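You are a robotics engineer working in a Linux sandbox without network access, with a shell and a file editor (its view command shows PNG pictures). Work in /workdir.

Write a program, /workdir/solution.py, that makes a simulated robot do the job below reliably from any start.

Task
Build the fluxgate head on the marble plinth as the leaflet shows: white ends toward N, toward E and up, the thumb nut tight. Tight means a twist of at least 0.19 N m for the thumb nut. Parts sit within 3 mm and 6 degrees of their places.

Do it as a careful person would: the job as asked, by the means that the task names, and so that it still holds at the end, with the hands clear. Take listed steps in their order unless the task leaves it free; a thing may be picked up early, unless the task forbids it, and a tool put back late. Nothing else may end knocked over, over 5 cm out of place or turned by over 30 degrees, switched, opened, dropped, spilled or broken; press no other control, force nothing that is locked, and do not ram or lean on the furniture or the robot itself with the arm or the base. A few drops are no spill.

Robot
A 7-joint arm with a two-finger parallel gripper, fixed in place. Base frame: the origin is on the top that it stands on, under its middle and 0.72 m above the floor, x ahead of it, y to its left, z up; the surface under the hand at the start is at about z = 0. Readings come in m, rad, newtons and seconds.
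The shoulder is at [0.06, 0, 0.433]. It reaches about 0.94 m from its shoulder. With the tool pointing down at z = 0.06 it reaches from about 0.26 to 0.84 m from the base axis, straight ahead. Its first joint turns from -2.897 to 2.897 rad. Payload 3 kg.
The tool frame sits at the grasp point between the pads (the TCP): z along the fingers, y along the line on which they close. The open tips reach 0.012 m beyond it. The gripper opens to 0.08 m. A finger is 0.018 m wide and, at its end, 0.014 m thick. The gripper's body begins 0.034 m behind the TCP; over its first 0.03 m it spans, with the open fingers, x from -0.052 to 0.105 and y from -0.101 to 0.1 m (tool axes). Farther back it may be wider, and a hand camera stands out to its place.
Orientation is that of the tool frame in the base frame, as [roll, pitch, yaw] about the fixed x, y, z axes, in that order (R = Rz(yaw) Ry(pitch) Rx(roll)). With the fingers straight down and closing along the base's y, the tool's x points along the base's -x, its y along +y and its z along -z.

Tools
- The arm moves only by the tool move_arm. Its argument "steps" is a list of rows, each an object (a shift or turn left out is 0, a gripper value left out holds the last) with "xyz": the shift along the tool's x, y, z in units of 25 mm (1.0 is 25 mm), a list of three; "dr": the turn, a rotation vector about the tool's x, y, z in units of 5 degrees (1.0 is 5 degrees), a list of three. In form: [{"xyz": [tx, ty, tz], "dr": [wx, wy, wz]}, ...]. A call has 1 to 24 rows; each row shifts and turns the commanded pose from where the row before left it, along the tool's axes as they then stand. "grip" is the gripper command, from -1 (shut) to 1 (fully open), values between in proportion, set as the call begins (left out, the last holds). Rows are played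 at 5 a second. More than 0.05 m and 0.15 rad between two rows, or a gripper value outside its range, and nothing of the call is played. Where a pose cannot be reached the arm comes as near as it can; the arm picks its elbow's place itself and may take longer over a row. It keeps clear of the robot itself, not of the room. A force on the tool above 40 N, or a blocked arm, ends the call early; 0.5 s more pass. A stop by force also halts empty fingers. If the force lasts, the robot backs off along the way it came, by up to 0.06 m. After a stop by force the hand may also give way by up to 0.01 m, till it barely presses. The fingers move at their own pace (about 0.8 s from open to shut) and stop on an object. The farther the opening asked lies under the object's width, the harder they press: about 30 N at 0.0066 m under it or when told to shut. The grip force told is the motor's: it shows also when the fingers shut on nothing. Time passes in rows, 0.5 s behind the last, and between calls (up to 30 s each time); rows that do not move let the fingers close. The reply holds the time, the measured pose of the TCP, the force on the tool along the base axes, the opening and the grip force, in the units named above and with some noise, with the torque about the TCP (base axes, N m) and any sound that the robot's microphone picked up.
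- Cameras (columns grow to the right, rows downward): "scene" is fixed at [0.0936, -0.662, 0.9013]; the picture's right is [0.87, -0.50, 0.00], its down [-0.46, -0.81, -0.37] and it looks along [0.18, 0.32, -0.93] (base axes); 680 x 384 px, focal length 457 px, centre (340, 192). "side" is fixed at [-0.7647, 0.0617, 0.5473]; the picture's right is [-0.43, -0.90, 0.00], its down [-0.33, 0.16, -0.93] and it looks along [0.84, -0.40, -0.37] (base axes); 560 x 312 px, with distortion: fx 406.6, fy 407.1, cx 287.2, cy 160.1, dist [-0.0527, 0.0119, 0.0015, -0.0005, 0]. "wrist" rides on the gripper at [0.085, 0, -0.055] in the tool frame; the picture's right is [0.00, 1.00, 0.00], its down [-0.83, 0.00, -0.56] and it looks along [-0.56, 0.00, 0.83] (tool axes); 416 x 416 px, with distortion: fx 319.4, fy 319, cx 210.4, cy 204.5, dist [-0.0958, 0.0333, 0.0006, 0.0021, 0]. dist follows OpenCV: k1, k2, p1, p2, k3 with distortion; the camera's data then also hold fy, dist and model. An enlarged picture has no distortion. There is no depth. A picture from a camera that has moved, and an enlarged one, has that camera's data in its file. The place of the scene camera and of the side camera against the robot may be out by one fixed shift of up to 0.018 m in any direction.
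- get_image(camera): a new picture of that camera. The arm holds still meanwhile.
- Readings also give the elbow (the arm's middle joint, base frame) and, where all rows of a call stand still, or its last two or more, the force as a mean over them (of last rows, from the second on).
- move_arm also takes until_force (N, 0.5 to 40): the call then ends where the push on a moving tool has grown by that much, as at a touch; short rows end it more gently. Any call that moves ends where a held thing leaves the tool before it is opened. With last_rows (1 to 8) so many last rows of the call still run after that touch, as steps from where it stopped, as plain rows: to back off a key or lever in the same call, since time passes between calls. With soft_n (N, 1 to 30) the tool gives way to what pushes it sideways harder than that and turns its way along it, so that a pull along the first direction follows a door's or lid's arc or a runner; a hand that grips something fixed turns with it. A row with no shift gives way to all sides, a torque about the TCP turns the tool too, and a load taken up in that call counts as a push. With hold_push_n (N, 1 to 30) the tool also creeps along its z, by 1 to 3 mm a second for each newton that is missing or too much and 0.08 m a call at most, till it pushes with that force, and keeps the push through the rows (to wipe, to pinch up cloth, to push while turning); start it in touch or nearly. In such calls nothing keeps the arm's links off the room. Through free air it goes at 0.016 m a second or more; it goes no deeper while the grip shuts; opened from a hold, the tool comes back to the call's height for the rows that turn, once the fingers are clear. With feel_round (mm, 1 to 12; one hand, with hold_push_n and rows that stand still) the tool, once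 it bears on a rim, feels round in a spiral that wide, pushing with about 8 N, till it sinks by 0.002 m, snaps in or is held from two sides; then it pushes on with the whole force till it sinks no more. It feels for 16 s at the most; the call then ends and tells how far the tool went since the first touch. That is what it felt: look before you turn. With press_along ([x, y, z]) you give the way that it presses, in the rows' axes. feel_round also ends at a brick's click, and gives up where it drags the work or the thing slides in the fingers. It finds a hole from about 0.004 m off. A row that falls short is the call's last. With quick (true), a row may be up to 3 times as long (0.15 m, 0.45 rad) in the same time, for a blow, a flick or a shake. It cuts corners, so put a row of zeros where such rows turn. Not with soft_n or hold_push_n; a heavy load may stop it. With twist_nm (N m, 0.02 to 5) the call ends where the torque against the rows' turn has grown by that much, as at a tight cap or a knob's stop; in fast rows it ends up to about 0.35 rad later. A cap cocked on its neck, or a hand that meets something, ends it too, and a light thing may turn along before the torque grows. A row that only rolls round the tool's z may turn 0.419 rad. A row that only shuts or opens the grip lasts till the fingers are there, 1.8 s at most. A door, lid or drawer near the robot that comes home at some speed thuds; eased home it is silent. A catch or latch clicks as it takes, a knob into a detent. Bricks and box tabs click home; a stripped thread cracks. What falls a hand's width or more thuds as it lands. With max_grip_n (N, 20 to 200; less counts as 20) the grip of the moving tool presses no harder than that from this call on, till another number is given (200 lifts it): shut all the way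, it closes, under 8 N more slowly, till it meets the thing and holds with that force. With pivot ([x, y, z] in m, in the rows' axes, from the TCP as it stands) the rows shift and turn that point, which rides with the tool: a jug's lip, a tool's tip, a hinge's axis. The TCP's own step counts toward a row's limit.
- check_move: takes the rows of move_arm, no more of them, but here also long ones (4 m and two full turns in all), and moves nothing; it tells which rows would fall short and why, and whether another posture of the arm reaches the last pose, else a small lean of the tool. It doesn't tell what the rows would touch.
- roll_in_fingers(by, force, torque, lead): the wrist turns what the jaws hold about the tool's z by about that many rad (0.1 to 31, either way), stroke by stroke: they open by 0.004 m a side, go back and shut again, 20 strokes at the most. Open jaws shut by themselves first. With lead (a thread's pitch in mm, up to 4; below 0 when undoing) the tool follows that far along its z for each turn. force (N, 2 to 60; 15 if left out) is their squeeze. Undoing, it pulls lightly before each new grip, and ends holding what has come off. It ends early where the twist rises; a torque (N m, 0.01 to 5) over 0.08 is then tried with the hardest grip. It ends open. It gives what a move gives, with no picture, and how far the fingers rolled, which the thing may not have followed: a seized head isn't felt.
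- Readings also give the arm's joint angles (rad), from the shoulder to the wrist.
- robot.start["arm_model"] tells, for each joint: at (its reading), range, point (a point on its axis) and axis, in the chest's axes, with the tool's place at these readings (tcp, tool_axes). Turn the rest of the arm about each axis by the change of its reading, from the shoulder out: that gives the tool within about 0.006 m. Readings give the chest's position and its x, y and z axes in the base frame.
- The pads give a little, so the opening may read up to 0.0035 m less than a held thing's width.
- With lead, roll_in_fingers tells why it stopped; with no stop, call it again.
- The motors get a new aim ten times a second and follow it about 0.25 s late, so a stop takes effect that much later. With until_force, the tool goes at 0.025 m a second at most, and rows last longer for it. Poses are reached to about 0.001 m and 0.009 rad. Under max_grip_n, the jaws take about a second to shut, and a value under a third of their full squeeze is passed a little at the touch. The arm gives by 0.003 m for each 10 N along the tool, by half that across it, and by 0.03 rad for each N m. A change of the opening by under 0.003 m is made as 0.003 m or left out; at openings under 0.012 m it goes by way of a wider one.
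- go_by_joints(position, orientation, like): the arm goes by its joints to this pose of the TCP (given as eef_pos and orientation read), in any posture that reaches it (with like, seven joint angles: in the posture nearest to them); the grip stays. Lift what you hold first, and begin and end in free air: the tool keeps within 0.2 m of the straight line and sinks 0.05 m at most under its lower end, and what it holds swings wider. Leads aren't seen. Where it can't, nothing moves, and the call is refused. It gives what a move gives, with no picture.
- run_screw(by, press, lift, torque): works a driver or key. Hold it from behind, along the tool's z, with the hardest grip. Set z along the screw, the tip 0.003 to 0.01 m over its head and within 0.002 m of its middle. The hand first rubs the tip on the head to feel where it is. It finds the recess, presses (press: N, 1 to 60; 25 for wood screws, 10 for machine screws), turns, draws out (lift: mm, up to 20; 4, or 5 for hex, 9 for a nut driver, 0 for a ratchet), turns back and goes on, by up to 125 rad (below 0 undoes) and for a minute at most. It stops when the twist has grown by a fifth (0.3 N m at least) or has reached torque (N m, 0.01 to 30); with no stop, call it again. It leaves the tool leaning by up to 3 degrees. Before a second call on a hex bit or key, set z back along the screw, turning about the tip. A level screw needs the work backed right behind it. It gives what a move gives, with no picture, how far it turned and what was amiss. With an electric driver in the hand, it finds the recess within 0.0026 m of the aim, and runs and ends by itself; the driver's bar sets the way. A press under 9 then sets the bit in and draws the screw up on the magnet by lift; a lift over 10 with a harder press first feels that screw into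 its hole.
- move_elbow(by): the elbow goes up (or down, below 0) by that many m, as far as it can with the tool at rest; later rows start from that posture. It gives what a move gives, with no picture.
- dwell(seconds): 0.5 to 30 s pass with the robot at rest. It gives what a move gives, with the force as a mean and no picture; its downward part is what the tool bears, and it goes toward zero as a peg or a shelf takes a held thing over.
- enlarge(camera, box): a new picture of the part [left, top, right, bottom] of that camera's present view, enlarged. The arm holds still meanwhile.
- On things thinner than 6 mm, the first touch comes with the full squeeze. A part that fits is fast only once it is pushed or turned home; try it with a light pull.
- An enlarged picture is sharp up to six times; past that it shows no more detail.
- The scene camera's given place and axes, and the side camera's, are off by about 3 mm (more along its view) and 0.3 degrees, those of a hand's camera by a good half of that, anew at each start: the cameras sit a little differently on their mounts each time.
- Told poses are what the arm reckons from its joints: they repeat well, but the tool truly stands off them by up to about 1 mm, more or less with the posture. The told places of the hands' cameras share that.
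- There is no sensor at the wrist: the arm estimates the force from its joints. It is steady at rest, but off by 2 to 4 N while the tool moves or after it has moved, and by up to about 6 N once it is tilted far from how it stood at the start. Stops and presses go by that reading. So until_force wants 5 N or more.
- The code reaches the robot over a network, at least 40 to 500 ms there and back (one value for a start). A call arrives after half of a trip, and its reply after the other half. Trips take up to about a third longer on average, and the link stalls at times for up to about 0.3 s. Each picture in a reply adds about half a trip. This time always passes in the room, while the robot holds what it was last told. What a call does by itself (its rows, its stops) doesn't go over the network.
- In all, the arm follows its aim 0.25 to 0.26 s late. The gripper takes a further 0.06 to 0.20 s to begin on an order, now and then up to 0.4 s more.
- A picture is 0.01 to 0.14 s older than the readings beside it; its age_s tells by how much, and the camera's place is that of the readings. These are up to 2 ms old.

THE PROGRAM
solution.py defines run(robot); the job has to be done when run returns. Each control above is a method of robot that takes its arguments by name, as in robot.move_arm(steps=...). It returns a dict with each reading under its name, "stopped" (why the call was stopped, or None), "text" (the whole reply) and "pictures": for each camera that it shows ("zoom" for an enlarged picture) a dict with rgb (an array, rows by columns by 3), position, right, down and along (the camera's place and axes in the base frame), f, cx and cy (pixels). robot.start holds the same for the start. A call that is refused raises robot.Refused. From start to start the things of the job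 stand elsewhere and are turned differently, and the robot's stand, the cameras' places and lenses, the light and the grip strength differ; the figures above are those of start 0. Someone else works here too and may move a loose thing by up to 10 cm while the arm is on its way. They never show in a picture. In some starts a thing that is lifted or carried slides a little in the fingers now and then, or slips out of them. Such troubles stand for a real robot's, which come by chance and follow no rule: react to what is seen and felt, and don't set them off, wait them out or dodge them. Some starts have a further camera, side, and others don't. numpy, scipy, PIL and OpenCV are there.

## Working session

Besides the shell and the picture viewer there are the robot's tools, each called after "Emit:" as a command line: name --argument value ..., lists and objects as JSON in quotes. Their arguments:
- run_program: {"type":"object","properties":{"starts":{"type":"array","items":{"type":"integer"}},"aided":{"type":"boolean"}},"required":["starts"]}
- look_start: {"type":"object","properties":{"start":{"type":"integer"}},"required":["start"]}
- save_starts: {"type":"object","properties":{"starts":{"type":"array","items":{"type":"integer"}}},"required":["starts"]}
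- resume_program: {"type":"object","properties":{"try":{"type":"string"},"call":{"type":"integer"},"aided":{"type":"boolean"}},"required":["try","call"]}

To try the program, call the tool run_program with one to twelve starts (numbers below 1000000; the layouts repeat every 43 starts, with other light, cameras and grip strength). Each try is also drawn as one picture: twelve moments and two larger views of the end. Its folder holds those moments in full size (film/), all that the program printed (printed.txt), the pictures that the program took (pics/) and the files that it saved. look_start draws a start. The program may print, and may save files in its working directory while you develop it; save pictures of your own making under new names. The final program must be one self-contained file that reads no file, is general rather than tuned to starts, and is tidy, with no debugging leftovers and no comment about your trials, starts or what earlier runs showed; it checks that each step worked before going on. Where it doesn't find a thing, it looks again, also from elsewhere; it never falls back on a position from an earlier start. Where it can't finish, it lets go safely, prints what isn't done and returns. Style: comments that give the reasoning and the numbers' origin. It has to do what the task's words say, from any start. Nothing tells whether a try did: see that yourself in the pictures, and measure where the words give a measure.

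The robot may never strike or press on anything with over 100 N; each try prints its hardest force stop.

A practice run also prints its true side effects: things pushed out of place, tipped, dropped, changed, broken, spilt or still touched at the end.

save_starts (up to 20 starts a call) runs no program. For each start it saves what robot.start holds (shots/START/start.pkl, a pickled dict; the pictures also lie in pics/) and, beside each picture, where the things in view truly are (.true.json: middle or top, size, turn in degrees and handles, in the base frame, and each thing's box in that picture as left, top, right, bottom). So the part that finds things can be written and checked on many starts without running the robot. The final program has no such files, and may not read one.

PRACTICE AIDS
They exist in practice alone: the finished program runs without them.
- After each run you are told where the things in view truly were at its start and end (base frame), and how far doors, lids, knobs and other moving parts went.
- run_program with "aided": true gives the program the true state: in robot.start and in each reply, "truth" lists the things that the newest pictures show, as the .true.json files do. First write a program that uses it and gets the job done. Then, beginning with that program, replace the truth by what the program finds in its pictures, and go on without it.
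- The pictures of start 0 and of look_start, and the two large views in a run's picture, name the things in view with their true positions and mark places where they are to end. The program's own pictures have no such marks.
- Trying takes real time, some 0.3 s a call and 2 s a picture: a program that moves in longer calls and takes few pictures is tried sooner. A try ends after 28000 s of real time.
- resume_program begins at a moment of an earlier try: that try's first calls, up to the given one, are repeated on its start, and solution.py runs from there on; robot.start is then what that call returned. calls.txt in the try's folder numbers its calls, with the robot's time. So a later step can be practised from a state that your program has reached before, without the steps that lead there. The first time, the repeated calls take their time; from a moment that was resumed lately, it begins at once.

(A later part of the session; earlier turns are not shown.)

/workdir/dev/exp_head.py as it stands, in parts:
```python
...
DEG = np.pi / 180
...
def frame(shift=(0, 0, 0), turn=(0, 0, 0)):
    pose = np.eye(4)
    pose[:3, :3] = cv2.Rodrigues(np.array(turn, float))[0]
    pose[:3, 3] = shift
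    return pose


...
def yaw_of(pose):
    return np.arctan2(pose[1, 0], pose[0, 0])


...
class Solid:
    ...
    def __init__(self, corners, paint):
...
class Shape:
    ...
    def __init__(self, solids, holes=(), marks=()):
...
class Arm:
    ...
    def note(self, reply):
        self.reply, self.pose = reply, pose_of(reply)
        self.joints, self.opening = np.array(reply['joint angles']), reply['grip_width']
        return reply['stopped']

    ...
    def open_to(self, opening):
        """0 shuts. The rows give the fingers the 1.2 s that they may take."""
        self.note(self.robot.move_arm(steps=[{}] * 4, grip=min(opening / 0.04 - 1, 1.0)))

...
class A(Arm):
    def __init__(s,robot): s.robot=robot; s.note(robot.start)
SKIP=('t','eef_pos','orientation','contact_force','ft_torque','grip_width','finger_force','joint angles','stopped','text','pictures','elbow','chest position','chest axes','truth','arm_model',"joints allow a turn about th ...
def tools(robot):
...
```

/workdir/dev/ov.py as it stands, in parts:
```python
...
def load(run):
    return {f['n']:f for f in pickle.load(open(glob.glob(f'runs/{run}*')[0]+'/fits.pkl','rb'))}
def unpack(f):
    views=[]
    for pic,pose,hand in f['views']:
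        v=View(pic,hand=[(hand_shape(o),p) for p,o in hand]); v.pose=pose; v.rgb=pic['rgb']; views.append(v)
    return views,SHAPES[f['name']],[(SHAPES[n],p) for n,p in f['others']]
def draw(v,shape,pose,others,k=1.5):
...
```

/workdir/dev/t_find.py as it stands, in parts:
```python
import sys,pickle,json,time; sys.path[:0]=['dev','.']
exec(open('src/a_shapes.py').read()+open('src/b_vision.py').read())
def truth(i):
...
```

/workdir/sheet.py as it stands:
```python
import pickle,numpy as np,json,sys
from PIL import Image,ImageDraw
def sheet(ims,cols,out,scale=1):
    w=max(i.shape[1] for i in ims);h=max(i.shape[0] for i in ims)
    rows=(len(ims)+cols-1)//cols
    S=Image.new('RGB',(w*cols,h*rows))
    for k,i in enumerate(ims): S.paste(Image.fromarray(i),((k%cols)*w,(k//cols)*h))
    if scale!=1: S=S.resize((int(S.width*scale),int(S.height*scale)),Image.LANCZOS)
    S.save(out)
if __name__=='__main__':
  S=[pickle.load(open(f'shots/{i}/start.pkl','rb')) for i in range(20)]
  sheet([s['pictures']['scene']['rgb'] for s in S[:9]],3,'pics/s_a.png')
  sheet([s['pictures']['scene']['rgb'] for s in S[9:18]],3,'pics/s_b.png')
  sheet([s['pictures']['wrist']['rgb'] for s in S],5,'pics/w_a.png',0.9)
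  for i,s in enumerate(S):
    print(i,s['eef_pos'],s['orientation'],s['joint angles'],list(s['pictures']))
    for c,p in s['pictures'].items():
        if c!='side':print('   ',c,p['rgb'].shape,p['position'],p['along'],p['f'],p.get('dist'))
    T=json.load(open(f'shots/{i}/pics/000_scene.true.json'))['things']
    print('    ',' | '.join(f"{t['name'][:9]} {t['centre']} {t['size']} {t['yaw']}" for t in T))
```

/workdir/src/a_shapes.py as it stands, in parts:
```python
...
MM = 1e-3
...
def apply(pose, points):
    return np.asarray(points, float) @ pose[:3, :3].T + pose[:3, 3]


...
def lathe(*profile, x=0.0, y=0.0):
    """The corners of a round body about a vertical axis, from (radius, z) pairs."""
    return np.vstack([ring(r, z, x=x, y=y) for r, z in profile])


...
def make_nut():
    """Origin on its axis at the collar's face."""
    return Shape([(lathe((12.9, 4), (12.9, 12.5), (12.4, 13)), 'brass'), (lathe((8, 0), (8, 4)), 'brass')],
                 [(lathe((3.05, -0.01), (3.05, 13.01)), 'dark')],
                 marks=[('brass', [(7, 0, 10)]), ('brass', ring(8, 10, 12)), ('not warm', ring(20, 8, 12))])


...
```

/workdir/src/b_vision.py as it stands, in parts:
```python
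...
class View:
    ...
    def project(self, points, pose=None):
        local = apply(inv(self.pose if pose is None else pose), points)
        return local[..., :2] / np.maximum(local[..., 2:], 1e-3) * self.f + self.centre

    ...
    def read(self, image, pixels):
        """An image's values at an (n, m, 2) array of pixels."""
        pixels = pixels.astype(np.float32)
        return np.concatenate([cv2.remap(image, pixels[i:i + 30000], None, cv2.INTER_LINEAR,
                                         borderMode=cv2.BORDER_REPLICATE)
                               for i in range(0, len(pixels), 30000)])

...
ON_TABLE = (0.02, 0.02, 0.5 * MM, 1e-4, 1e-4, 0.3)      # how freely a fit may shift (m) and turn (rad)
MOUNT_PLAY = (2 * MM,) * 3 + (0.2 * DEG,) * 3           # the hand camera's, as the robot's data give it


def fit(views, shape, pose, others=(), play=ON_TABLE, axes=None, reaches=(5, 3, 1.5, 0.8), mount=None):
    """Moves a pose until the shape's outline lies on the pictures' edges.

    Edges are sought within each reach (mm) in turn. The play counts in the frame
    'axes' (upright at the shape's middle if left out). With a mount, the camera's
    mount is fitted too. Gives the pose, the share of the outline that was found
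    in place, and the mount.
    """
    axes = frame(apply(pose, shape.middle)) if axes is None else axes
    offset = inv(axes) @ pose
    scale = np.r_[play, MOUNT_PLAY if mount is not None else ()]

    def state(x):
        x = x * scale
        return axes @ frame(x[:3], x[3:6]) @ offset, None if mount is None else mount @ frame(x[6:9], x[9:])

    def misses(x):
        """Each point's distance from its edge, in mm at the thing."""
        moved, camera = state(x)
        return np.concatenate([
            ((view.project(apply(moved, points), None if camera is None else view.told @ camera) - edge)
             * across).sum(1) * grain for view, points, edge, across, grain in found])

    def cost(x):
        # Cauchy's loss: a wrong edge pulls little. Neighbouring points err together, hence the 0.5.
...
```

Emit:
resume_program --try "014_start6" --call 227 --aided true

```text
start 6: the program crashed; ended at 459 s after 1 calls; force stops 0; side effects: none; picture: runs/015_start6/film.png
truly, at the start (base frame, m): marble plinth middle [0.467, -0.044, 0.05], turned 1.0 degrees; fluxgate sensor middle [0.33, -0.184, 0.008], turned 151.0 degrees; fluxgate sensor middle [0.275, -0.03, 0.008], turned 43.0 degrees; fluxgate sensor middle [0.603, 0.097, 0.043], turned 7.0 degrees; clamp strap middle [0.659, -0.16, 0.019], turned 67.0 degrees; thumb nut middle [0.586, 0.029, 0.007], turned -36.0 degrees; leaflet middle [0.485, 0.246, 0.133], turned -1.0 degrees; sensor block middle [0.603, 0.097, 0.01], turned 7.0 degrees
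truly, at the end (base frame, m): marble plinth middle [0.466, -0.044, 0.05], turned 0.0 degrees; fluxgate sensor middle [0.466, -0.043, 0.052], turned 90.0 degrees; fluxgate sensor middle [0.466, -0.044, 0.069], turned 1.0 degrees; fluxgate sensor middle [0.5, -0.01, 0.082], turned 6.0 degrees; clamp strap middle [0.468, -0.042, 0.082], turned 46.0 degrees; thumb nut middle [0.432, -0.078, 0.093], turned -59.0 degrees; strap rest middle [0.658, -0.162, 0.007], turned 67.0 degrees; sensor block middle [0.603, 0.097, 0.01], turned 7.0 degrees; leaflet middle [0.485, 0.246, 0.133], turned -1.0 degrees
Traceback (most recent call last):
  File "solution.py", line 525, in run
    tr()
    ~~^^
  File "solution.py", line 524, in tr
    print('   ',[(t['name'][:6],t['centre'],t['yaw']) for t in r.get('truth',[]) if 'nut' in t['name'] or 'plinth' in t['name']], 'tool yaw', round(yaw_of(pose_of(r))/DEG,2))
                                                                                                                                                           ~~~~~~~^^^
  File "solution.py", line 375, in pose_of
    return frame(reply['eef_pos'], Rotation.from_euler('xyz', reply['orientation']).as_rotvec())
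                 ~~~~~^^^^^^^^^^^
KeyError: 'eef_pos'
```

```bash
cd /workdir && sed -i 's/yaw_of(pose_of(r))/yaw_of(arm.pose)/' solution.py && sed -i 's/^    tr()\n    arm.open_to/XX/' solution.py && python - <<'EOF'
s=open('/workdir/solution.py').read()
s=s.replace("def __init__(s,robot): s.robot=robot; s.note(robot.start)","def __init__(s,robot): s.robot=robot; s.note(robot.start if 'eef_pos' in robot.start else robot.dwell(seconds=0.5))")
open('/workdir/solution.py','w').write(s)
s=open('/workdir/dev/exp_head.py').read()
s=s.replace("def __init__(s,robot): s.robot=robot; s.note(robot.start)","def __init__(s,robot): s.robot=robot; s.note(robot.start if 'eef_pos' in robot.start else robot.dwell(seconds=0.5))")
open('/workdir/dev/exp_head.py','w').write(s)
EOF
```

```text
(no output)
```

Emit:
resume_program --try "014_start6" --call 227 --aided true

```text
start 6: the program ran to its end; ended at 526 s after 29 calls; force stops 0; side effects: none; picture: runs/016_start6/film.png
truly, at the start (base frame, m): marble plinth middle [0.467, -0.044, 0.05], turned 1.0 degrees; fluxgate sensor middle [0.33, -0.184, 0.008], turned 151.0 degrees; fluxgate sensor middle [0.275, -0.03, 0.008], turned 43.0 degrees; fluxgate sensor middle [0.603, 0.097, 0.043], turned 7.0 degrees; clamp strap middle [0.659, -0.16, 0.019], turned 67.0 degrees; thumb nut middle [0.586, 0.029, 0.007], turned -36.0 degrees; leaflet middle [0.485, 0.246, 0.133], turned -1.0 degrees; sensor block middle [0.603, 0.097, 0.01], turned 7.0 degrees
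truly, at the end (base frame, m): marble plinth middle [0.466, -0.044, 0.05], turned 0.0 degrees; fluxgate sensor middle [0.466, -0.043, 0.052], turned 90.0 degrees; fluxgate sensor middle [0.466, -0.044, 0.069], turned 1.0 degrees; fluxgate sensor middle [0.5, -0.01, 0.082], turned 6.0 degrees; clamp strap middle [0.468, -0.042, 0.082], turned 45.0 degrees; thumb nut middle [0.432, -0.078, 0.093], turned -61.0 degrees; strap rest middle [0.658, -0.162, 0.007], turned 67.0 degrees; sensor block middle [0.603, 0.097, 0.01], turned 7.0 degrees; leaflet middle [0.485, 0.246, 0.133], turned -1.0 degrees
.06]}
    [('marble', [0.466, -0.044, 0.05], 0.0), ('thumb ', [0.432, -0.078, 0.093], -59.0)] tool yaw -172.12
turn 466.9 [432.3 -77.8 100.6] F [2.6, -2.4, 1.0] Tz 0.32 w 0.0251 32.8 q7 -0.304  {'mean force': [2.7, -1.93, 1.1]}
    [('marble', [0.466, -0.044, 0.05], 0.0), ('thumb ', [0.432, -0.078, 0.093], -59.0)] tool yaw -172.8
turn 468.4 [432.4 -77.8 100.6] F [2.7, -0.5, 1.1] Tz 0.34 w 0.0251 32.9 q7 -0.297  {'mean force': [2.72, -1.92, 1.25]}
    [('marble', [0.466, -0.044, 0.05], 0.0), ('thumb ', [0.432, -0.078, 0.093], -59.0)] tool yaw -173.61
turn 469.9 [432.3 -77.8 100.6] F [2.9, -0.4, 1.1] Tz 0.37 w 0.0251 32.6 q7 -0.281  {'mean force': [2.88, -1.81, 1.27]}
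    [('marble', [0.466, -0.044, 0.05], 0.0), ('thumb ', [0.432, -0.078, 0.093], -60.0)] tool yaw -174.29
turn 471.4 [432.3 -77.8 100.6] F [2.5, -2.6, 1.5] Tz 0.32 w 0.0251 33.0 q7 -0.274  {'mean force': [2.76, -1.88, 1.42]}
    [('marble', [0.466, -0.044, 0.05], 0.0), ('thumb ', [0.432, -0.078, 0.093], -60.0)] tool yaw -175.1
turn 472.9 [432.3 -77.8 100.6] F [2.3, -0.5, 1.1] Tz 0.4 w 0.0251 32.5 q7 -0.271  {'mean force': [2.71, -1.85, 1.41]}
    [('marble', [0.466, -0.044, 0.05], 0.0), ('thumb ', [0.432, -0.078, 0.093], -60.0)] tool yaw -175.61
open 474.6 [432.3 -77.8 100.5] F [3.1, -1.6, 1.2] Tz 0.22 w 0.0391 0.1 q7 -0.265  {'mean force': [2.79, -1.53, 1.25]}
    [('marble', [0.466, -0.044, 0.05], 0.0), ('thumb ', [0.432, -0.078, 0.093], -60.0)] tool yaw -176.13
roll 0.28 482.8 [432.3 -78.  100.6] F [1.1, -1.2, 0.0] Tz 0.09 w 0.0403 0.1 q7 0.731  {'mean force': [1.16, -1.4, 0.02], 'fingers rolled': 1.501, 'strokes': 2}
    [('marble', [0.466, -0.044, 0.05], 0.0), ('thumb ', [0.432, -0.078, 0.093], -60.0)] tool yaw 98.2
roll 0.4 496.9 [432.3 -78.  100.4] F [0.9, 0.1, 0.1] Tz 0.11 w 0.0399 0.1 q7 1.065  {'mean force': [0.89, 0.09, 0.12], 'fingers rolled': 1.501, 'strokes': 2}
    [('marble', [0.466, -0.044, 0.05], 0.0), ('thumb ', [0.432, -0.078, 0.093], -60.0)] tool yaw 72.19
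roll 0.6 511.1 [431.8 -78.3  99.9] F [1.9, -0.2, 0.4] Tz 0.16 w 0.0388 0.0 q7 1.408  {'mean force': [2.23, -0.28, 0.56], 'fingers rolled': 1.501, 'strokes': 2}
    [('marble', [0.466, -0.044, 0.05], 0.0), ('thumb ', [0.432, -0.078, 0.093], -60.0)] tool yaw 45.78
roll 1.0 525.7 [431.7 -78.3  99.5] F [1.6, -0.9, -0.3] Tz 0.06 w 0.0391 0.1 q7 1.803  {'mean force': [1.44, -0.84, -0.06], 'fingers rolled': 1.501, 'strokes': 2}
    [('marble', [0.466, -0.044, 0.05], 0.0), ('thumb ', [0.432, -0.078, 0.093], -61.0)] tool yaw 19.82
```

```bash
cd /workdir && head -n 12 runs/016_start6/printed.txt | cut -c1-200; ls runs/016_start6; head -c 600 runs/016_start6/calls.txt
```

```text
    [('marble', [0.466, -0.044, 0.05], 0.0), ('thumb ', [0.432, -0.078, 0.093], -59.0)] tool yaw -170.28
shut 461.0 [432.3 -77.8 100.5] F [2.3, -0.2, 0.8] Tz 0.16 w 0.0251 33.0 q7 -0.332  {'mean force': [2.52, -1.52, 0.88]}
    [('marble', [0.466, -0.044, 0.05], 0.0), ('thumb ', [0.432, -0.078, 0.093], -59.0)] tool yaw -170.11
turn 462.5 [432.3 -77.8 100.6] F [2.4, -0.7, 0.8] Tz 0.22 w 0.0251 32.8 q7 -0.332  {'mean force': [2.42, -1.86, 0.97]}
    [('marble', [0.466, -0.044, 0.05], 0.0), ('thumb ', [0.432, -0.078, 0.093], -59.0)] tool yaw -170.28
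turn 464.0 [432.3 -77.8 100.6] F [2.3, -0.6, 0.9] Tz 0.31 w 0.0251 33.3 q7 -0.325  {'mean force': [2.2, -2.03, 0.97]}
    [('marble', [0.466, -0.044, 0.05], 0.0), ('thumb ', [0.432, -0.078, 0.093], -59.0)] tool yaw -171.03
turn 465.4 [432.3 -77.8 100.6] F [2.5, -1.3, 0.9] Tz 0.35 w 0.0251 33.1 q7 -0.311  {'mean force': [2.58, -1.81, 1.06]}
    [('marble', [0.466, -0.044, 0.05], 0.0), ('thumb ', [0.432, -0.078, 0.093], -59.0)] tool yaw -172.12
turn 466.9 [432.3 -77.8 100.6] F [2.6, -2.4, 1.0] Tz 0.32 w 0.0251 32.8 q7 -0.304  {'mean force': [2.7, -1.93, 1.1]}
    [('marble', [0.466, -0.044, 0.05], 0.0), ('thumb ', [0.432, -0.078, 0.093], -59.0)] tool yaw -172.8
turn 468.4 [432.4 -77.8 100.6] F [2.7, -0.5, 1.1] Tz 0.34 w 0.0251 32.9 q7 -0.297  {'mean force': [2.72, -1.92, 1.25]}
calls.txt
film
film.png
pics
printed.txt
solution.py
1 2.7 s go_by_joints
2 5.0 s go_by_joints
3 5.0 s get_image
4 9.6 s go_by_joints
5 11.3 s go_by_joints
6 12.4 s dwell
7 12.5 s enlarge
8 16.2 s go_by_joints
9 17.2 s dwell
10 17.3 s enlarge
11 23.1 s go_by_joints
12 24.2 s dwell
13 24.3 s enlarge
14 29.8 s go_by_joints
15 31.7 s go_by_joints
16 33.4 s go_by_joints
17 34.5 s dwell
18 34.6 s enlarge
19 35.9 s check_move
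20 37.7 s move_arm
21 38.6 s move_arm
22 39.7 s dwell
23 39.8 s enlarge
24 40.8 s move_arm
25 41.5 s move_arm
26 42.3 s move_arm
27 44.6 s move_arm
28 46.4 s move_arm
29 48.4 s move_arm
30 49.5 s dwell
31 49.5 s enlarge
32 51.3 s
```

```bash
cd /workdir && cp dev/exp_head.py solution.py && cat >> solution.py <<'EOF'

def run(robot):
    arm,show,tr=tools(robot)
    def tr():
        r=robot.get_image(camera='wrist')
        return [t['yaw'] for t in r.get('truth',[]) if 'nut' in t['name'] or 'plinth' in t['name']], round(yaw_of(arm.pose)/DEG,1)
    def tz(n=6):
        v=[]
        for _ in range(n): arm.note(robot.move_arm(steps=[{}])); v.append(arm.reply['ft_torque'][2])
        return round(float(np.mean(v)),3)
    def turn(d,n=1):
        arm.note(robot.move_arm(steps=[{'dr':[0,0,d/5]}]*n)); return arm.reply['ft_torque'][2]
    print('free +',[turn(2) for _ in range(6)],tz(),' free -',[turn(-2) for _ in range(6)],tz())
    for tq in (0.1,0.2,0.28,0.4,0.8):
        r=robot.roll_in_fingers(by=6.3,force=15,lead=1,torque=tq); show(f'roll {tq}',r); print('   ',tr())
        arm.open_to(0)
        print('   undo',[turn(-1.5) for _ in range(10)],tr()); turn(-8,5); arm.open_to(0.039); print('   ',tr())
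EOF
```

```text
(no output)
```

Emit:
resume_program --try "014_start6" --call 225 --aided true

```text
start 6: the program ran to its end; ended at 649 s after 109 calls; force stops 0; side effects: none; picture: runs/017_start6/film.png
truly, at the start (base frame, m): marble plinth middle [0.467, -0.044, 0.05], turned 1.0 degrees; fluxgate sensor middle [0.33, -0.184, 0.008], turned 151.0 degrees; fluxgate sensor middle [0.275, -0.03, 0.008], turned 43.0 degrees; fluxgate sensor middle [0.603, 0.097, 0.043], turned 7.0 degrees; clamp strap middle [0.659, -0.16, 0.019], turned 67.0 degrees; thumb nut middle [0.586, 0.029, 0.007], turned -36.0 degrees; leaflet middle [0.485, 0.246, 0.133], turned -1.0 degrees; sensor block middle [0.603, 0.097, 0.01], turned 7.0 degrees
truly, at the end (base frame, m): marble plinth middle [0.465, -0.044, 0.05], turned 0.0 degrees; fluxgate sensor middle [0.465, -0.044, 0.052], turned 90.0 degrees; fluxgate sensor middle [0.466, -0.044, 0.069], turned 1.0 degrees; fluxgate sensor middle [0.499, -0.01, 0.082], turned 6.0 degrees; clamp strap middle [0.467, -0.043, 0.082], turned 46.0 degrees; thumb nut middle [0.432, -0.079, 0.093], turned -20.0 degrees; strap rest middle [0.658, -0.162, 0.007], turned 67.0 degrees; sensor block middle [0.603, 0.097, 0.01], turned 7.0 degrees; leaflet middle [0.485, 0.246, 0.133], turned -1.0 degrees
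free + [0.04, 0.12, 0.21, 0.1, 0.1, -0.01] -0.015  free - [0.03, 0.2, 0.11, 0.03, 0.03, 0.08] 0.083
roll 0.1 468.8 [431.3 -78.3 100.1] F [1.9, -0.7, 0.1] Tz 0.23 w 0.0388 0.0 q7 -0.527 the twist at the wrist rose to the torque asked for {'mean force': [1.92, -0.55, 0.04], 'fingers rolled': 3.456, 'strokes': 4}
    ([0.0, -48.0], np.float64(-152.7))
   undo [0.09, 0.1, 0.02, 0.11, 0.12, 0.05, -0.04, 0.07, 0.06, 0.05] ([0.0, -34.0], np.float64(-138.2))
    ([0.0, 7.0], np.float64(-97.7))
roll 0.2 496.7 [431.9 -78.  100.2] F [1.8, -1.3, 0.6] Tz 0.09 w 0.0388 0.0 q7 -1.133 the twist at the wrist rose to the torque asked for {'mean force': [1.78, -1.45, 0.5], 'fingers rolled': 0.733, 'strokes': 2}
    ([0.0, -54.0], np.float64(-98.4))
   undo [-0.05, -0.01, -0.05, -0.06, -0.04, -0.12, -0.1, -0.06, 0.0, 0.03] ([0.0, -40.0], np.float64(-83.6))
    ([0.0, 1.0], np.float64(-43.3))
roll 0.28 553.5 [431.7 -78.8  99.4] F [2.6, -0.3, -0.3] Tz 0.07 w 0.0388 0.1 q7 -1.41 the twist at the wrist rose to the torque asked for {'mean force': [2.7, -0.33, -0.19], 'fingers rolled': 3.159, 'strokes': 6}
    ([0.0, -57.0], np.float64(-74.4))
   undo [0.0, -0.16, -0.1, -0.16, -0.2, -0.23, -0.08, -0.1, 0.03, -0.02] ([0.0, -46.0], np.float64(-59.4))
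    ([0.0, -6.0], np.float64(-19.3))
roll 0.4 593.9 [431.8 -78.4  99.1] F [1.3, 0.1, 0.8] Tz 0.13 w 0.0388 0.1 q7 -0.304 the twist at the wrist rose to the torque asked for {'mean force': [1.34, 0.14, 0.93], 'fingers rolled': 5.603, 'strokes': 4}
    ([0.0, -60.0], np.float64(-167.2))
   undo [-0.09, -0.12, -0.15, -0.19, -0.15, -0.26, -0.18, -0.13, -0.12, -0.05] ([0.0, -50.0], np.float64(-152.3))
    ([0.0, -9.0], np.float64(-111.7))
roll 0.8 635.5 [431.5 -78.5  99.5] F [0.7, -1.4, -0.3] Tz 0.14 w 0.0391 0.1 q7 0.133 it turns too hard, or the strokes slip, at about 0.45 N m {'mean force': [0.8, -1.46, -0.23], 'fingers rolled': 4.119, 'strokes': 4}
    ([0.0, -61.0], np.float64(152.7))
   undo [-0.02, 0.04, 0.03, 0.05, 0.17, -0.02, -0.11, -0.06, -0.08, -0.25] ([0.0, -60.0], np.float64(166.9))
    ([0.0, -20.0], np.float64(-152.3))
```

```bash
cd /workdir && cat runs/017_start6/printed.txt | cut -c1-260
```

```text
free + [0.04, 0.12, 0.21, 0.1, 0.1, -0.01] -0.015  free - [0.03, 0.2, 0.11, 0.03, 0.03, 0.08] 0.083
roll 0.1 468.8 [431.3 -78.3 100.1] F [1.9, -0.7, 0.1] Tz 0.23 w 0.0388 0.0 q7 -0.527 the twist at the wrist rose to the torque asked for {'mean force': [1.92, -0.55, 0.04], 'fingers rolled': 3.456, 'strokes': 4}
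    ([0.0, -48.0], np.float64(-152.7))
   undo [0.09, 0.1, 0.02, 0.11, 0.12, 0.05, -0.04, 0.07, 0.06, 0.05] ([0.0, -34.0], np.float64(-138.2))
    ([0.0, 7.0], np.float64(-97.7))
roll 0.2 496.7 [431.9 -78.  100.2] F [1.8, -1.3, 0.6] Tz 0.09 w 0.0388 0.0 q7 -1.133 the twist at the wrist rose to the torque asked for {'mean force': [1.78, -1.45, 0.5], 'fingers rolled': 0.733, 'strokes': 2}
    ([0.0, -54.0], np.float64(-98.4))
   undo [-0.05, -0.01, -0.05, -0.06, -0.04, -0.12, -0.1, -0.06, 0.0, 0.03] ([0.0, -40.0], np.float64(-83.6))
    ([0.0, 1.0], np.float64(-43.3))
roll 0.28 553.5 [431.7 -78.8  99.4] F [2.6, -0.3, -0.3] Tz 0.07 w 0.0388 0.1 q7 -1.41 the twist at the wrist rose to the torque asked for {'mean force': [2.7, -0.33, -0.19], 'fingers rolled': 3.159, 'strokes': 6}
    ([0.0, -57.0], np.float64(-74.4))
   undo [0.0, -0.16, -0.1, -0.16, -0.2, -0.23, -0.08, -0.1, 0.03, -0.02] ([0.0, -46.0], np.float64(-59.4))
    ([0.0, -6.0], np.float64(-19.3))
roll 0.4 593.9 [431.8 -78.4  99.1] F [1.3, 0.1, 0.8] Tz 0.13 w 0.0388 0.1 q7 -0.304 the twist at the wrist rose to the torque asked for {'mean force': [1.34, 0.14, 0.93], 'fingers rolled': 5.603, 'strokes': 4}
    ([0.0, -60.0], np.float64(-167.2))
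   undo [-0.09, -0.12, -0.15, -0.19, -0.15, -0.26, -0.18, -0.13, -0.12, -0.05] ([0.0, -50.0], np.float64(-152.3))
    ([0.0, -9.0], np.float64(-111.7))
roll 0.8 635.5 [431.5 -78.5  99.5] F [0.7, -1.4, -0.3] Tz 0.14 w 0.0391 0.1 q7 0.133 it turns too hard, or the strokes slip, at about 0.45 N m {'mean force': [0.8, -1.46, -0.23], 'fingers rolled': 4.119, 'strokes': 4}
    ([0.0, -61.0], np.float64(152.7))
   undo [-0.02, 0.04, 0.03, 0.05, 0.17, -0.02, -0.11, -0.06, -0.08, -0.25] ([0.0, -60.0], np.float64(166.9))
    ([0.0, -20.0], np.float64(-152.3))
```

```bash
cd /workdir && cat dev/ov.py; grep -n "thumb nut" runs/010_start6/printed.txt | cut -c1-170; grep -n "sight_load" runs/010_start6/printed.txt | cut -c1-150; tail -n 12 runs/010_start6/printed.txt | cut -c1-200
```

```text
"""overlay recorded fits: python dev/ov.py RUN n n n"""
import sys,pickle,glob,time; sys.path[:0]=['dev','.']
exec(''.join(open(f).read() for f in sorted(glob.glob('src/*.py'))))
import sheet
def load(run):
    return {f['n']:f for f in pickle.load(open(glob.glob(f'runs/{run}*')[0]+'/fits.pkl','rb'))}
def unpack(f):
    views=[]
    for pic,pose,hand in f['views']:
        v=View(pic,hand=[(hand_shape(o),p) for p,o in hand]); v.pose=pose; v.rgb=pic['rgb']; views.append(v)
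    return views,SHAPES[f['name']],[(SHAPES[n],p) for n,p in f['others']]
def draw(v,shape,pose,others,k=1.5):
    im=cv2.resize(v.rgb,None,fx=k,fy=k,interpolation=cv2.INTER_CUBIC)
    pts,px,ac,st=outline(v,shape,pose,others)
    if len(pts):
        grain=norm(apply(pose,shape.middle)-v.eye)/v.f/MM
        off,cl=find_edges(v,px,ac,st,max(3,round(.8/grain)))
        for p,o,c in zip(px,off,cl):
            col=(255,0,255) if c==0 else (0,255,0) if abs(o*grain)<max(.4,grain) else (255,255,0)
            cv2.circle(im,tuple(np.round(((p+.5)*k-.5)*8).astype(int)),8,col,-1,cv2.LINE_AA,3)
    return im
if __name__=='__main__':
    F=load(sys.argv[1]); ims=[]
    for a in sys.argv[2:]:
        n,*sel=a.split(':'); f=F[int(n)]; views,shape,others=unpack(f)
        for j,v in enumerate(views):
            if not sel or str(j) in sel: ims.append(draw(v,shape,f['result'][0],others))
    sheet.sheet(ims,min(3,len(ims)),'pics/v.png')
15:candidates thumb nut 1.00@[586, 27, 0] 0.75@[629, -175, 0]
203:choose thumb nut cost 0.0 direct True [585.8, 27.4, 15.0] yaw 165.0 tilt 0.0 x -0 o 0.04
206:candidates thumb nut 1.00@[586, 29, 0]
207:   fit#65 thumb nut share 0.87 [586.2, 29.2, -0.2] yaw 1.6 tilt 0.0 d [0.2, 0.5, -0.2]
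208:choose thumb nut cost 0.0 direct True [586.2, 29.2, 14.8] yaw 165.0 tilt 0.0 x -0 o 0.04
212:candidates thumb nut 1.00@[587, 29, 0]
213:   fit#66 thumb nut share 0.95 [586.1, 29.3, -0.4] yaw -1.2 tilt 0.0 d [-1.3, 0.1, -0.4]
219:   fit#67 thumb nut share 0.98 [587.8, 29.2, 74.9] yaw 1.7 tilt 0.2 d [1.6, -0.3, -0.0]
220:   fit#68 thumb nut share 0.16 [612.3, 22.6, 62.9] yaw 3.8 tilt 27.7 d [-1.5, 0.4, -2.0]
222:pick === thumb nut  real 346s
225:   fit#69 thumb nut share 0.98 [433.8, -79.5, 143.5] yaw -13.8 tilt 0.2 d [0.4, -0.1, -0.1]
226:   fit#70 thumb nut share 0.30 [451.0, -90.0, 131.8] yaw -12.1 tilt 26.4 d [-4.2, 2.2, -2.6]
230:   fit#72 thumb nut share 0.94 [433.5, -78.1, 103.0] yaw -13.7 tilt 0.1 d [-0.3, 0.1, 0.3]
231:   fit#73 thumb nut share 0.76 [437.4, -80.4, 100.1] yaw -13.7 tilt 5.1 d [-9.0, 5.1, 6.0]
254:    if self.screw(tool) if name == 'thumb nut' else self.lower(tool):
38:sight_load held [-1.85, 0.2, 7.56] x [-0.975, -0.001, -0.22] z [0.22, -0.003, -0.975]
45:sight_load held [-1.67, 0.37, 7.48] x [-0.977, -0.003, -0.214] z [0.214, -0.009, -0.977]
50:sight_load held [-1.82, 0.43, 7.71] x [-0.976, 0.002, -0.217] z [0.217, -0.007, -0.976]
83:sight_load held [-1.33, 0.35, 7.12] x [-0.977, -0.009, -0.215] z [0.215, -0.004, -0.977]
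90:sight_load held [-1.51, -0.19, 6.97] x [-0.976, -0.009, -0.217] z [0.217, -0.003, -0.976]
95:sight_load held [-1.11, -0.36, 6.79] x [-0.975, -0.008, -0.221] z [0.221, 0.001, -0.975]
132:sight_load held [0.31, -0.87, 66.46] x [0.046, 0.999, 0.011] z [-0.006, 0.012, -1.0]
139:sight_load held [0.37, -0.65, 65.9] x [0.045, 0.999, 0.012] z [0.001, 0.012, -1.0]
144:sight_load held [0.68, -0.36, 65.92] x [0.045, 0.999, 0.008] z [-0.004, 0.008, -1.0]
179:sight_load held [-0.44, -0.07, 12.87] x [-1.0, 0.003, -0.002] z [0.002, -0.002, -1.0]
185:sight_load held [-0.52, 0.11, 12.9] x [-1.0, 0.004, -0.001] z [0.001, -0.006, -1.0]
190:sight_load held [-0.24, -0.01, 12.98] x [-1.0, 0.003, -0.002] z [0.002, -0.006, -1.0]
221:sight_load held [-1.6, 0.15, 15.04] x [-0.958, 0.285, -0.004] z [0.004, -0.002, -1.0]
227:sight_load held [-1.99, 0.29, 15.15] x [-0.958, 0.285, -0.009] z [0.008, -0.004, -1.0]
232:sight_load held [-1.67, 0.18, 14.81] x [-0.959, 0.285, -0.007] z [0.007, -0.002, -1.0]
    self.seat(berths[0][1])
    ~~~~~~~~~^^^^^^^^^^^^^^
  File "solution.py", line 1362, in g
    try: r = f(self, *a, **k)
             ~^^^^^^^^^^^^^^^
  File "solution.py", line 1309, in seat
    if self.screw(tool) if name == 'thumb nut' else self.lower(tool):
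       ~~~~~~~~~~^^^^^^
  File "solution.py", line 1319, in screw
    raise NotImplementedError
NotImplementedError
```

```bash
cd /workdir && python - <<'EOF'
import sys; sys.argv=['x']
exec(open('dev/ov.py').read().split("if __name__")[0])
F=load('010'); ims=[]
f=F[67]; views,shape,others=unpack(f); v=views[0]; tool=v.hand[0][1]
ims.append(draw(v,shape,f['result'][0],others))
P=f['pose'].copy(); 
ims.append(draw(v,shape,tool@frame((0,0,-0.0007))@inv(tool)@P,others))
print((inv(tool)@P)[:3,3]*1e3)
f=F[66]; views,shape,others=unpack(f); v=views[0]
ims.append(draw(v,shape,f['result'][0],others))
sheet.sheet(ims,3,'pics/v.png')
EOF
```

```text
[ 1.96267635e-06 -1.39804507e-06  1.50000000e+01]
```

View /workdir/pics/v.png

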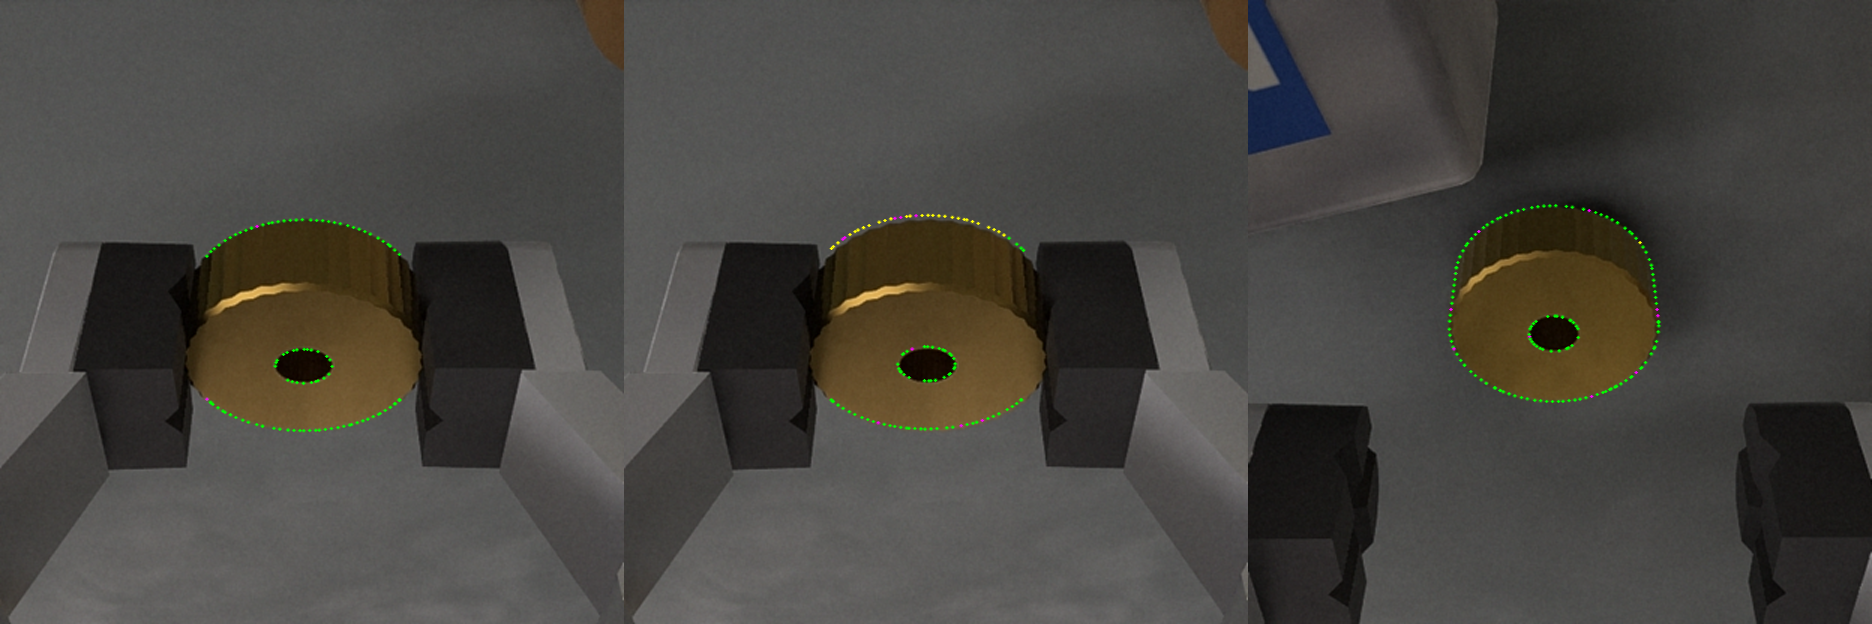

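```bash
cd /workdir && python - <<'EOF'
import re
p='src/a_shapes.py'; s=open(p).read()
s=s.replace("lathe((12.9, 4), (12.9, 12.5), (12.4, 13))","lathe((12.2, 4), (12.9, 4.7), (12.9, 12.3), (12.2, 13))")
open(p,'w').write(s)
p='src/b_vision.py'; s=open(p).read()
s=s.replace("""MOUNT_PLAY = (2 * MM,) * 3 + (0.2 * DEG,) * 3           # the hand camera's, as the robot's data give it
""","""MOUNT_PLAY = (2 * MM,) * 3 + (0.2 * DEG,) * 3           # the hand camera's, as the robot's data give it
MODEL_PLAY = 0.2 * MM       # a model may be this much too full or too lean, which must not pass for distance
""")
s=s.replace("scale = np.r_[play, MOUNT_PLAY if mount is not None else ()]","scale = np.r_[play, MODEL_PLAY / shape.radius, MOUNT_PLAY if mount is not None else ()]")
s=s.replace("mount @ frame(x[6:9], x[9:])","mount @ frame(x[7:10], x[10:])")
s=s.replace("""        moved, camera = state(x)
        return np.concatenate([
            ((view.project(apply(moved, points), None if camera is None else view.told @ camera) - edge)
             * across).sum(1) * grain for view, points, edge, across, grain in found])
""","""        moved, camera = state(x)
        return np.concatenate([
            ((view.project(apply(moved, points + (points - shape.middle) * x[6] * scale[6]),
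                           None if camera is None else view.told @ camera) - edge) * across).sum(1) * grain
            for view, points, edge, across, grain in found])
""")
open(p,'w').write(s)
EOF
python - <<'EOF'
import sys; sys.argv=['x']
exec(open('/workdir/dev/ov.py').read().split("if __name__")[0])
F=load('010')
for n,f in F.items():
    if f['name']=='thumb nut' and n in (65,66,67,69,72) or (f['a'] and len(f['a'])>1 and f['result'][1]>.6):
        views,shape,others=unpack(f); tool=views[0].hand[0][1]
        a=f['a']; out=[]
        for play in ([a[0],(.7*MM,.4*MM,.7*MM,.015,.03,.015)] if a else [ON_TABLE]):
            r=fit(views,shape,f['pose'],others,play,*a[1:]); out.append(((inv(tool)@r[0])[:3,3]*1e3).round(1).tolist()+[round(float(r[1]),2)])
        print(n,f['name'],'prior',((inv(tool)@f['pose'])[:3,3]*1e3).round(1),'old',((inv(tool)@f['result'][0])[:3,3]*1e3).round(1),out)
EOF
```

```text
11 red sensor prior [-1.5 -0.   7. ] old [-1.9  0.2  7.6] [[-1.8, 0.2, 7.6, 0.75], [-1.7, 0.3, 7.4, 0.71]]
13 red sensor prior [-1.9  0.2  7.6] old [-1.7  0.4  7.5] [[-1.7, 0.4, 7.5, 0.82], [-1.7, 0.4, 7.5, 0.86]]
14 red sensor prior [-1.9  0.2  1.6] old [-0.7  0.3  4.5] [[-0.7, 0.3, 4.6, 0.67], [-1.5, 0.3, 3.2, 0.51]]
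16 red sensor prior [-1.7  0.4  7.5] old [-1.8  0.4  7.7] [[-1.8, 0.4, 7.7, 0.88], [-1.8, 0.4, 7.7, 0.86]]
17 red sensor prior [-1.7  0.4  1.5] old [-1.8  0.5  7.6] [[-1.6, 0.5, 7.4, 0.77], [-0.2, 0.5, 3.9, 0.67]]
23 green sensor prior [-1.5 -0.   7. ] old [-1.3  0.3  7.1] [[-1.4, 0.3, 7.2, 0.85], [-1.4, 0.3, 7.1, 0.88]]
24 green sensor prior [-8.1 -0.   6.8] old [-1.4  0.3  7.2] [[-1.5, 0.3, 7.3, 0.81], [-8.4, 0.1, 6.4, 0.35]]
25 green sensor prior [-1.3  0.3  7.1] old [-1.5 -0.2  7. ] [[-1.5, -0.2, 6.9, 0.62], [-1.5, -0.1, 7.0, 0.67]]
28 green sensor prior [-1.5 -0.2  7. ] old [-1.1 -0.4  6.8] [[-1.1, -0.4, 6.8, 0.85], [-1.2, -0.3, 6.9, 0.79]]
29 green sensor prior [-8.1 -0.2  6.8] old [-1.2 -0.4  6.8] [[-1.3, -0.4, 6.9, 0.8], [-7.4, -0.4, 6.0, 0.36]]
39 blue sensor prior [-0. -0. 67.] old [ 0.3 -0.9 66.5] [[0.3, -0.9, 66.5, 0.85], [0.2, -0.9, 66.6, 0.87]]
41 blue sensor prior [ 0.3 -0.9 66.5] old [ 0.4 -0.6 65.9] [[0.3, -0.7, 65.9, 0.96], [0.1, -0.7, 66.2, 0.96]]
42 blue sensor prior [ 0.1 -0.9 75.2] old [-1.  -0.6 68.8] [[-1.3, -0.6, 69.1, 0.78], [-3.0, -0.5, 72.5, 0.71]]
44 blue sensor prior [ 0.4 -0.6 65.9] old [ 0.7 -0.4 65.9] [[0.7, -0.4, 65.9, 0.93], [0.7, -0.4, 65.9, 0.94]]
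55 clamp strap prior [ 0.   0.  12.8] old [-0.4 -0.1 12.8] [[-0.4, -0.1, 12.8, 0.96], [-0.3, -0.1, 12.8, 0.98]]
56 clamp strap prior [-1.1  0.  15.8] old [-0.4 -0.1 12.9] [[-0.5, -0.1, 12.9, 0.98], [-0.7, -0.1, 13.2, 0.9]]
57 clamp strap prior [-0.4 -0.1 12.9] old [-0.5  0.1 12.9] [[-0.5, 0.1, 12.9, 0.92], [-0.5, 0.1, 12.9, 0.93]]
60 clamp strap prior [-0.5  0.1 12.9] old [-0.2 -0.  13. ] [[-0.2, -0.0, 13.0, 0.92], [-0.3, -0.0, 13.0, 0.93]]
61 clamp strap prior [-1.6  0.1 15.8] old [-0.3 -0.  13. ] [[-0.3, -0.0, 13.1, 0.91], [-0.6, -0.0, 13.3, 0.84]]
65 thumb nut prior [ 0.4  1.2 89.6] old [ 0.4  1.8 89.8] [[0.6, 1.8, 89.6, 0.93]]
66 thumb nut prior [-1.1 -0.1 41.2] old [ 0.2 -0.4 41.6] [[0.7, -0.4, 41.2, 0.94]]
67 thumb nut prior [ 0. -0. 15.] old [-1.6  0.1 15. ] [[0.1, 0.2, 14.0, 0.98], [-0.4, 0.2, 14.3, 0.94]]
69 thumb nut prior [-1.6  0.1 15. ] old [-2.   0.3 15.1] [[-0.4, 0.3, 14.2, 0.97], [-1.4, 0.3, 14.9, 0.84]]
72 thumb nut prior [-2.   0.3 15.1] old [-1.7  0.2 14.8] [[0.0, 0.2, 13.8, 0.98], [-1.6, 0.2, 14.9, 0.91]]
73 thumb nut prior [-16.6   0.3  23.6] old [-6.2  0.1 17.6] [[-11.2, 0.1, 20.8, 0.4], [-16.4, 0.1, 23.3, 0.51]]
```

```bash
cd /workdir && python dev/ov.py 010 11 25:1 28:1
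```

```text
(no output)
```

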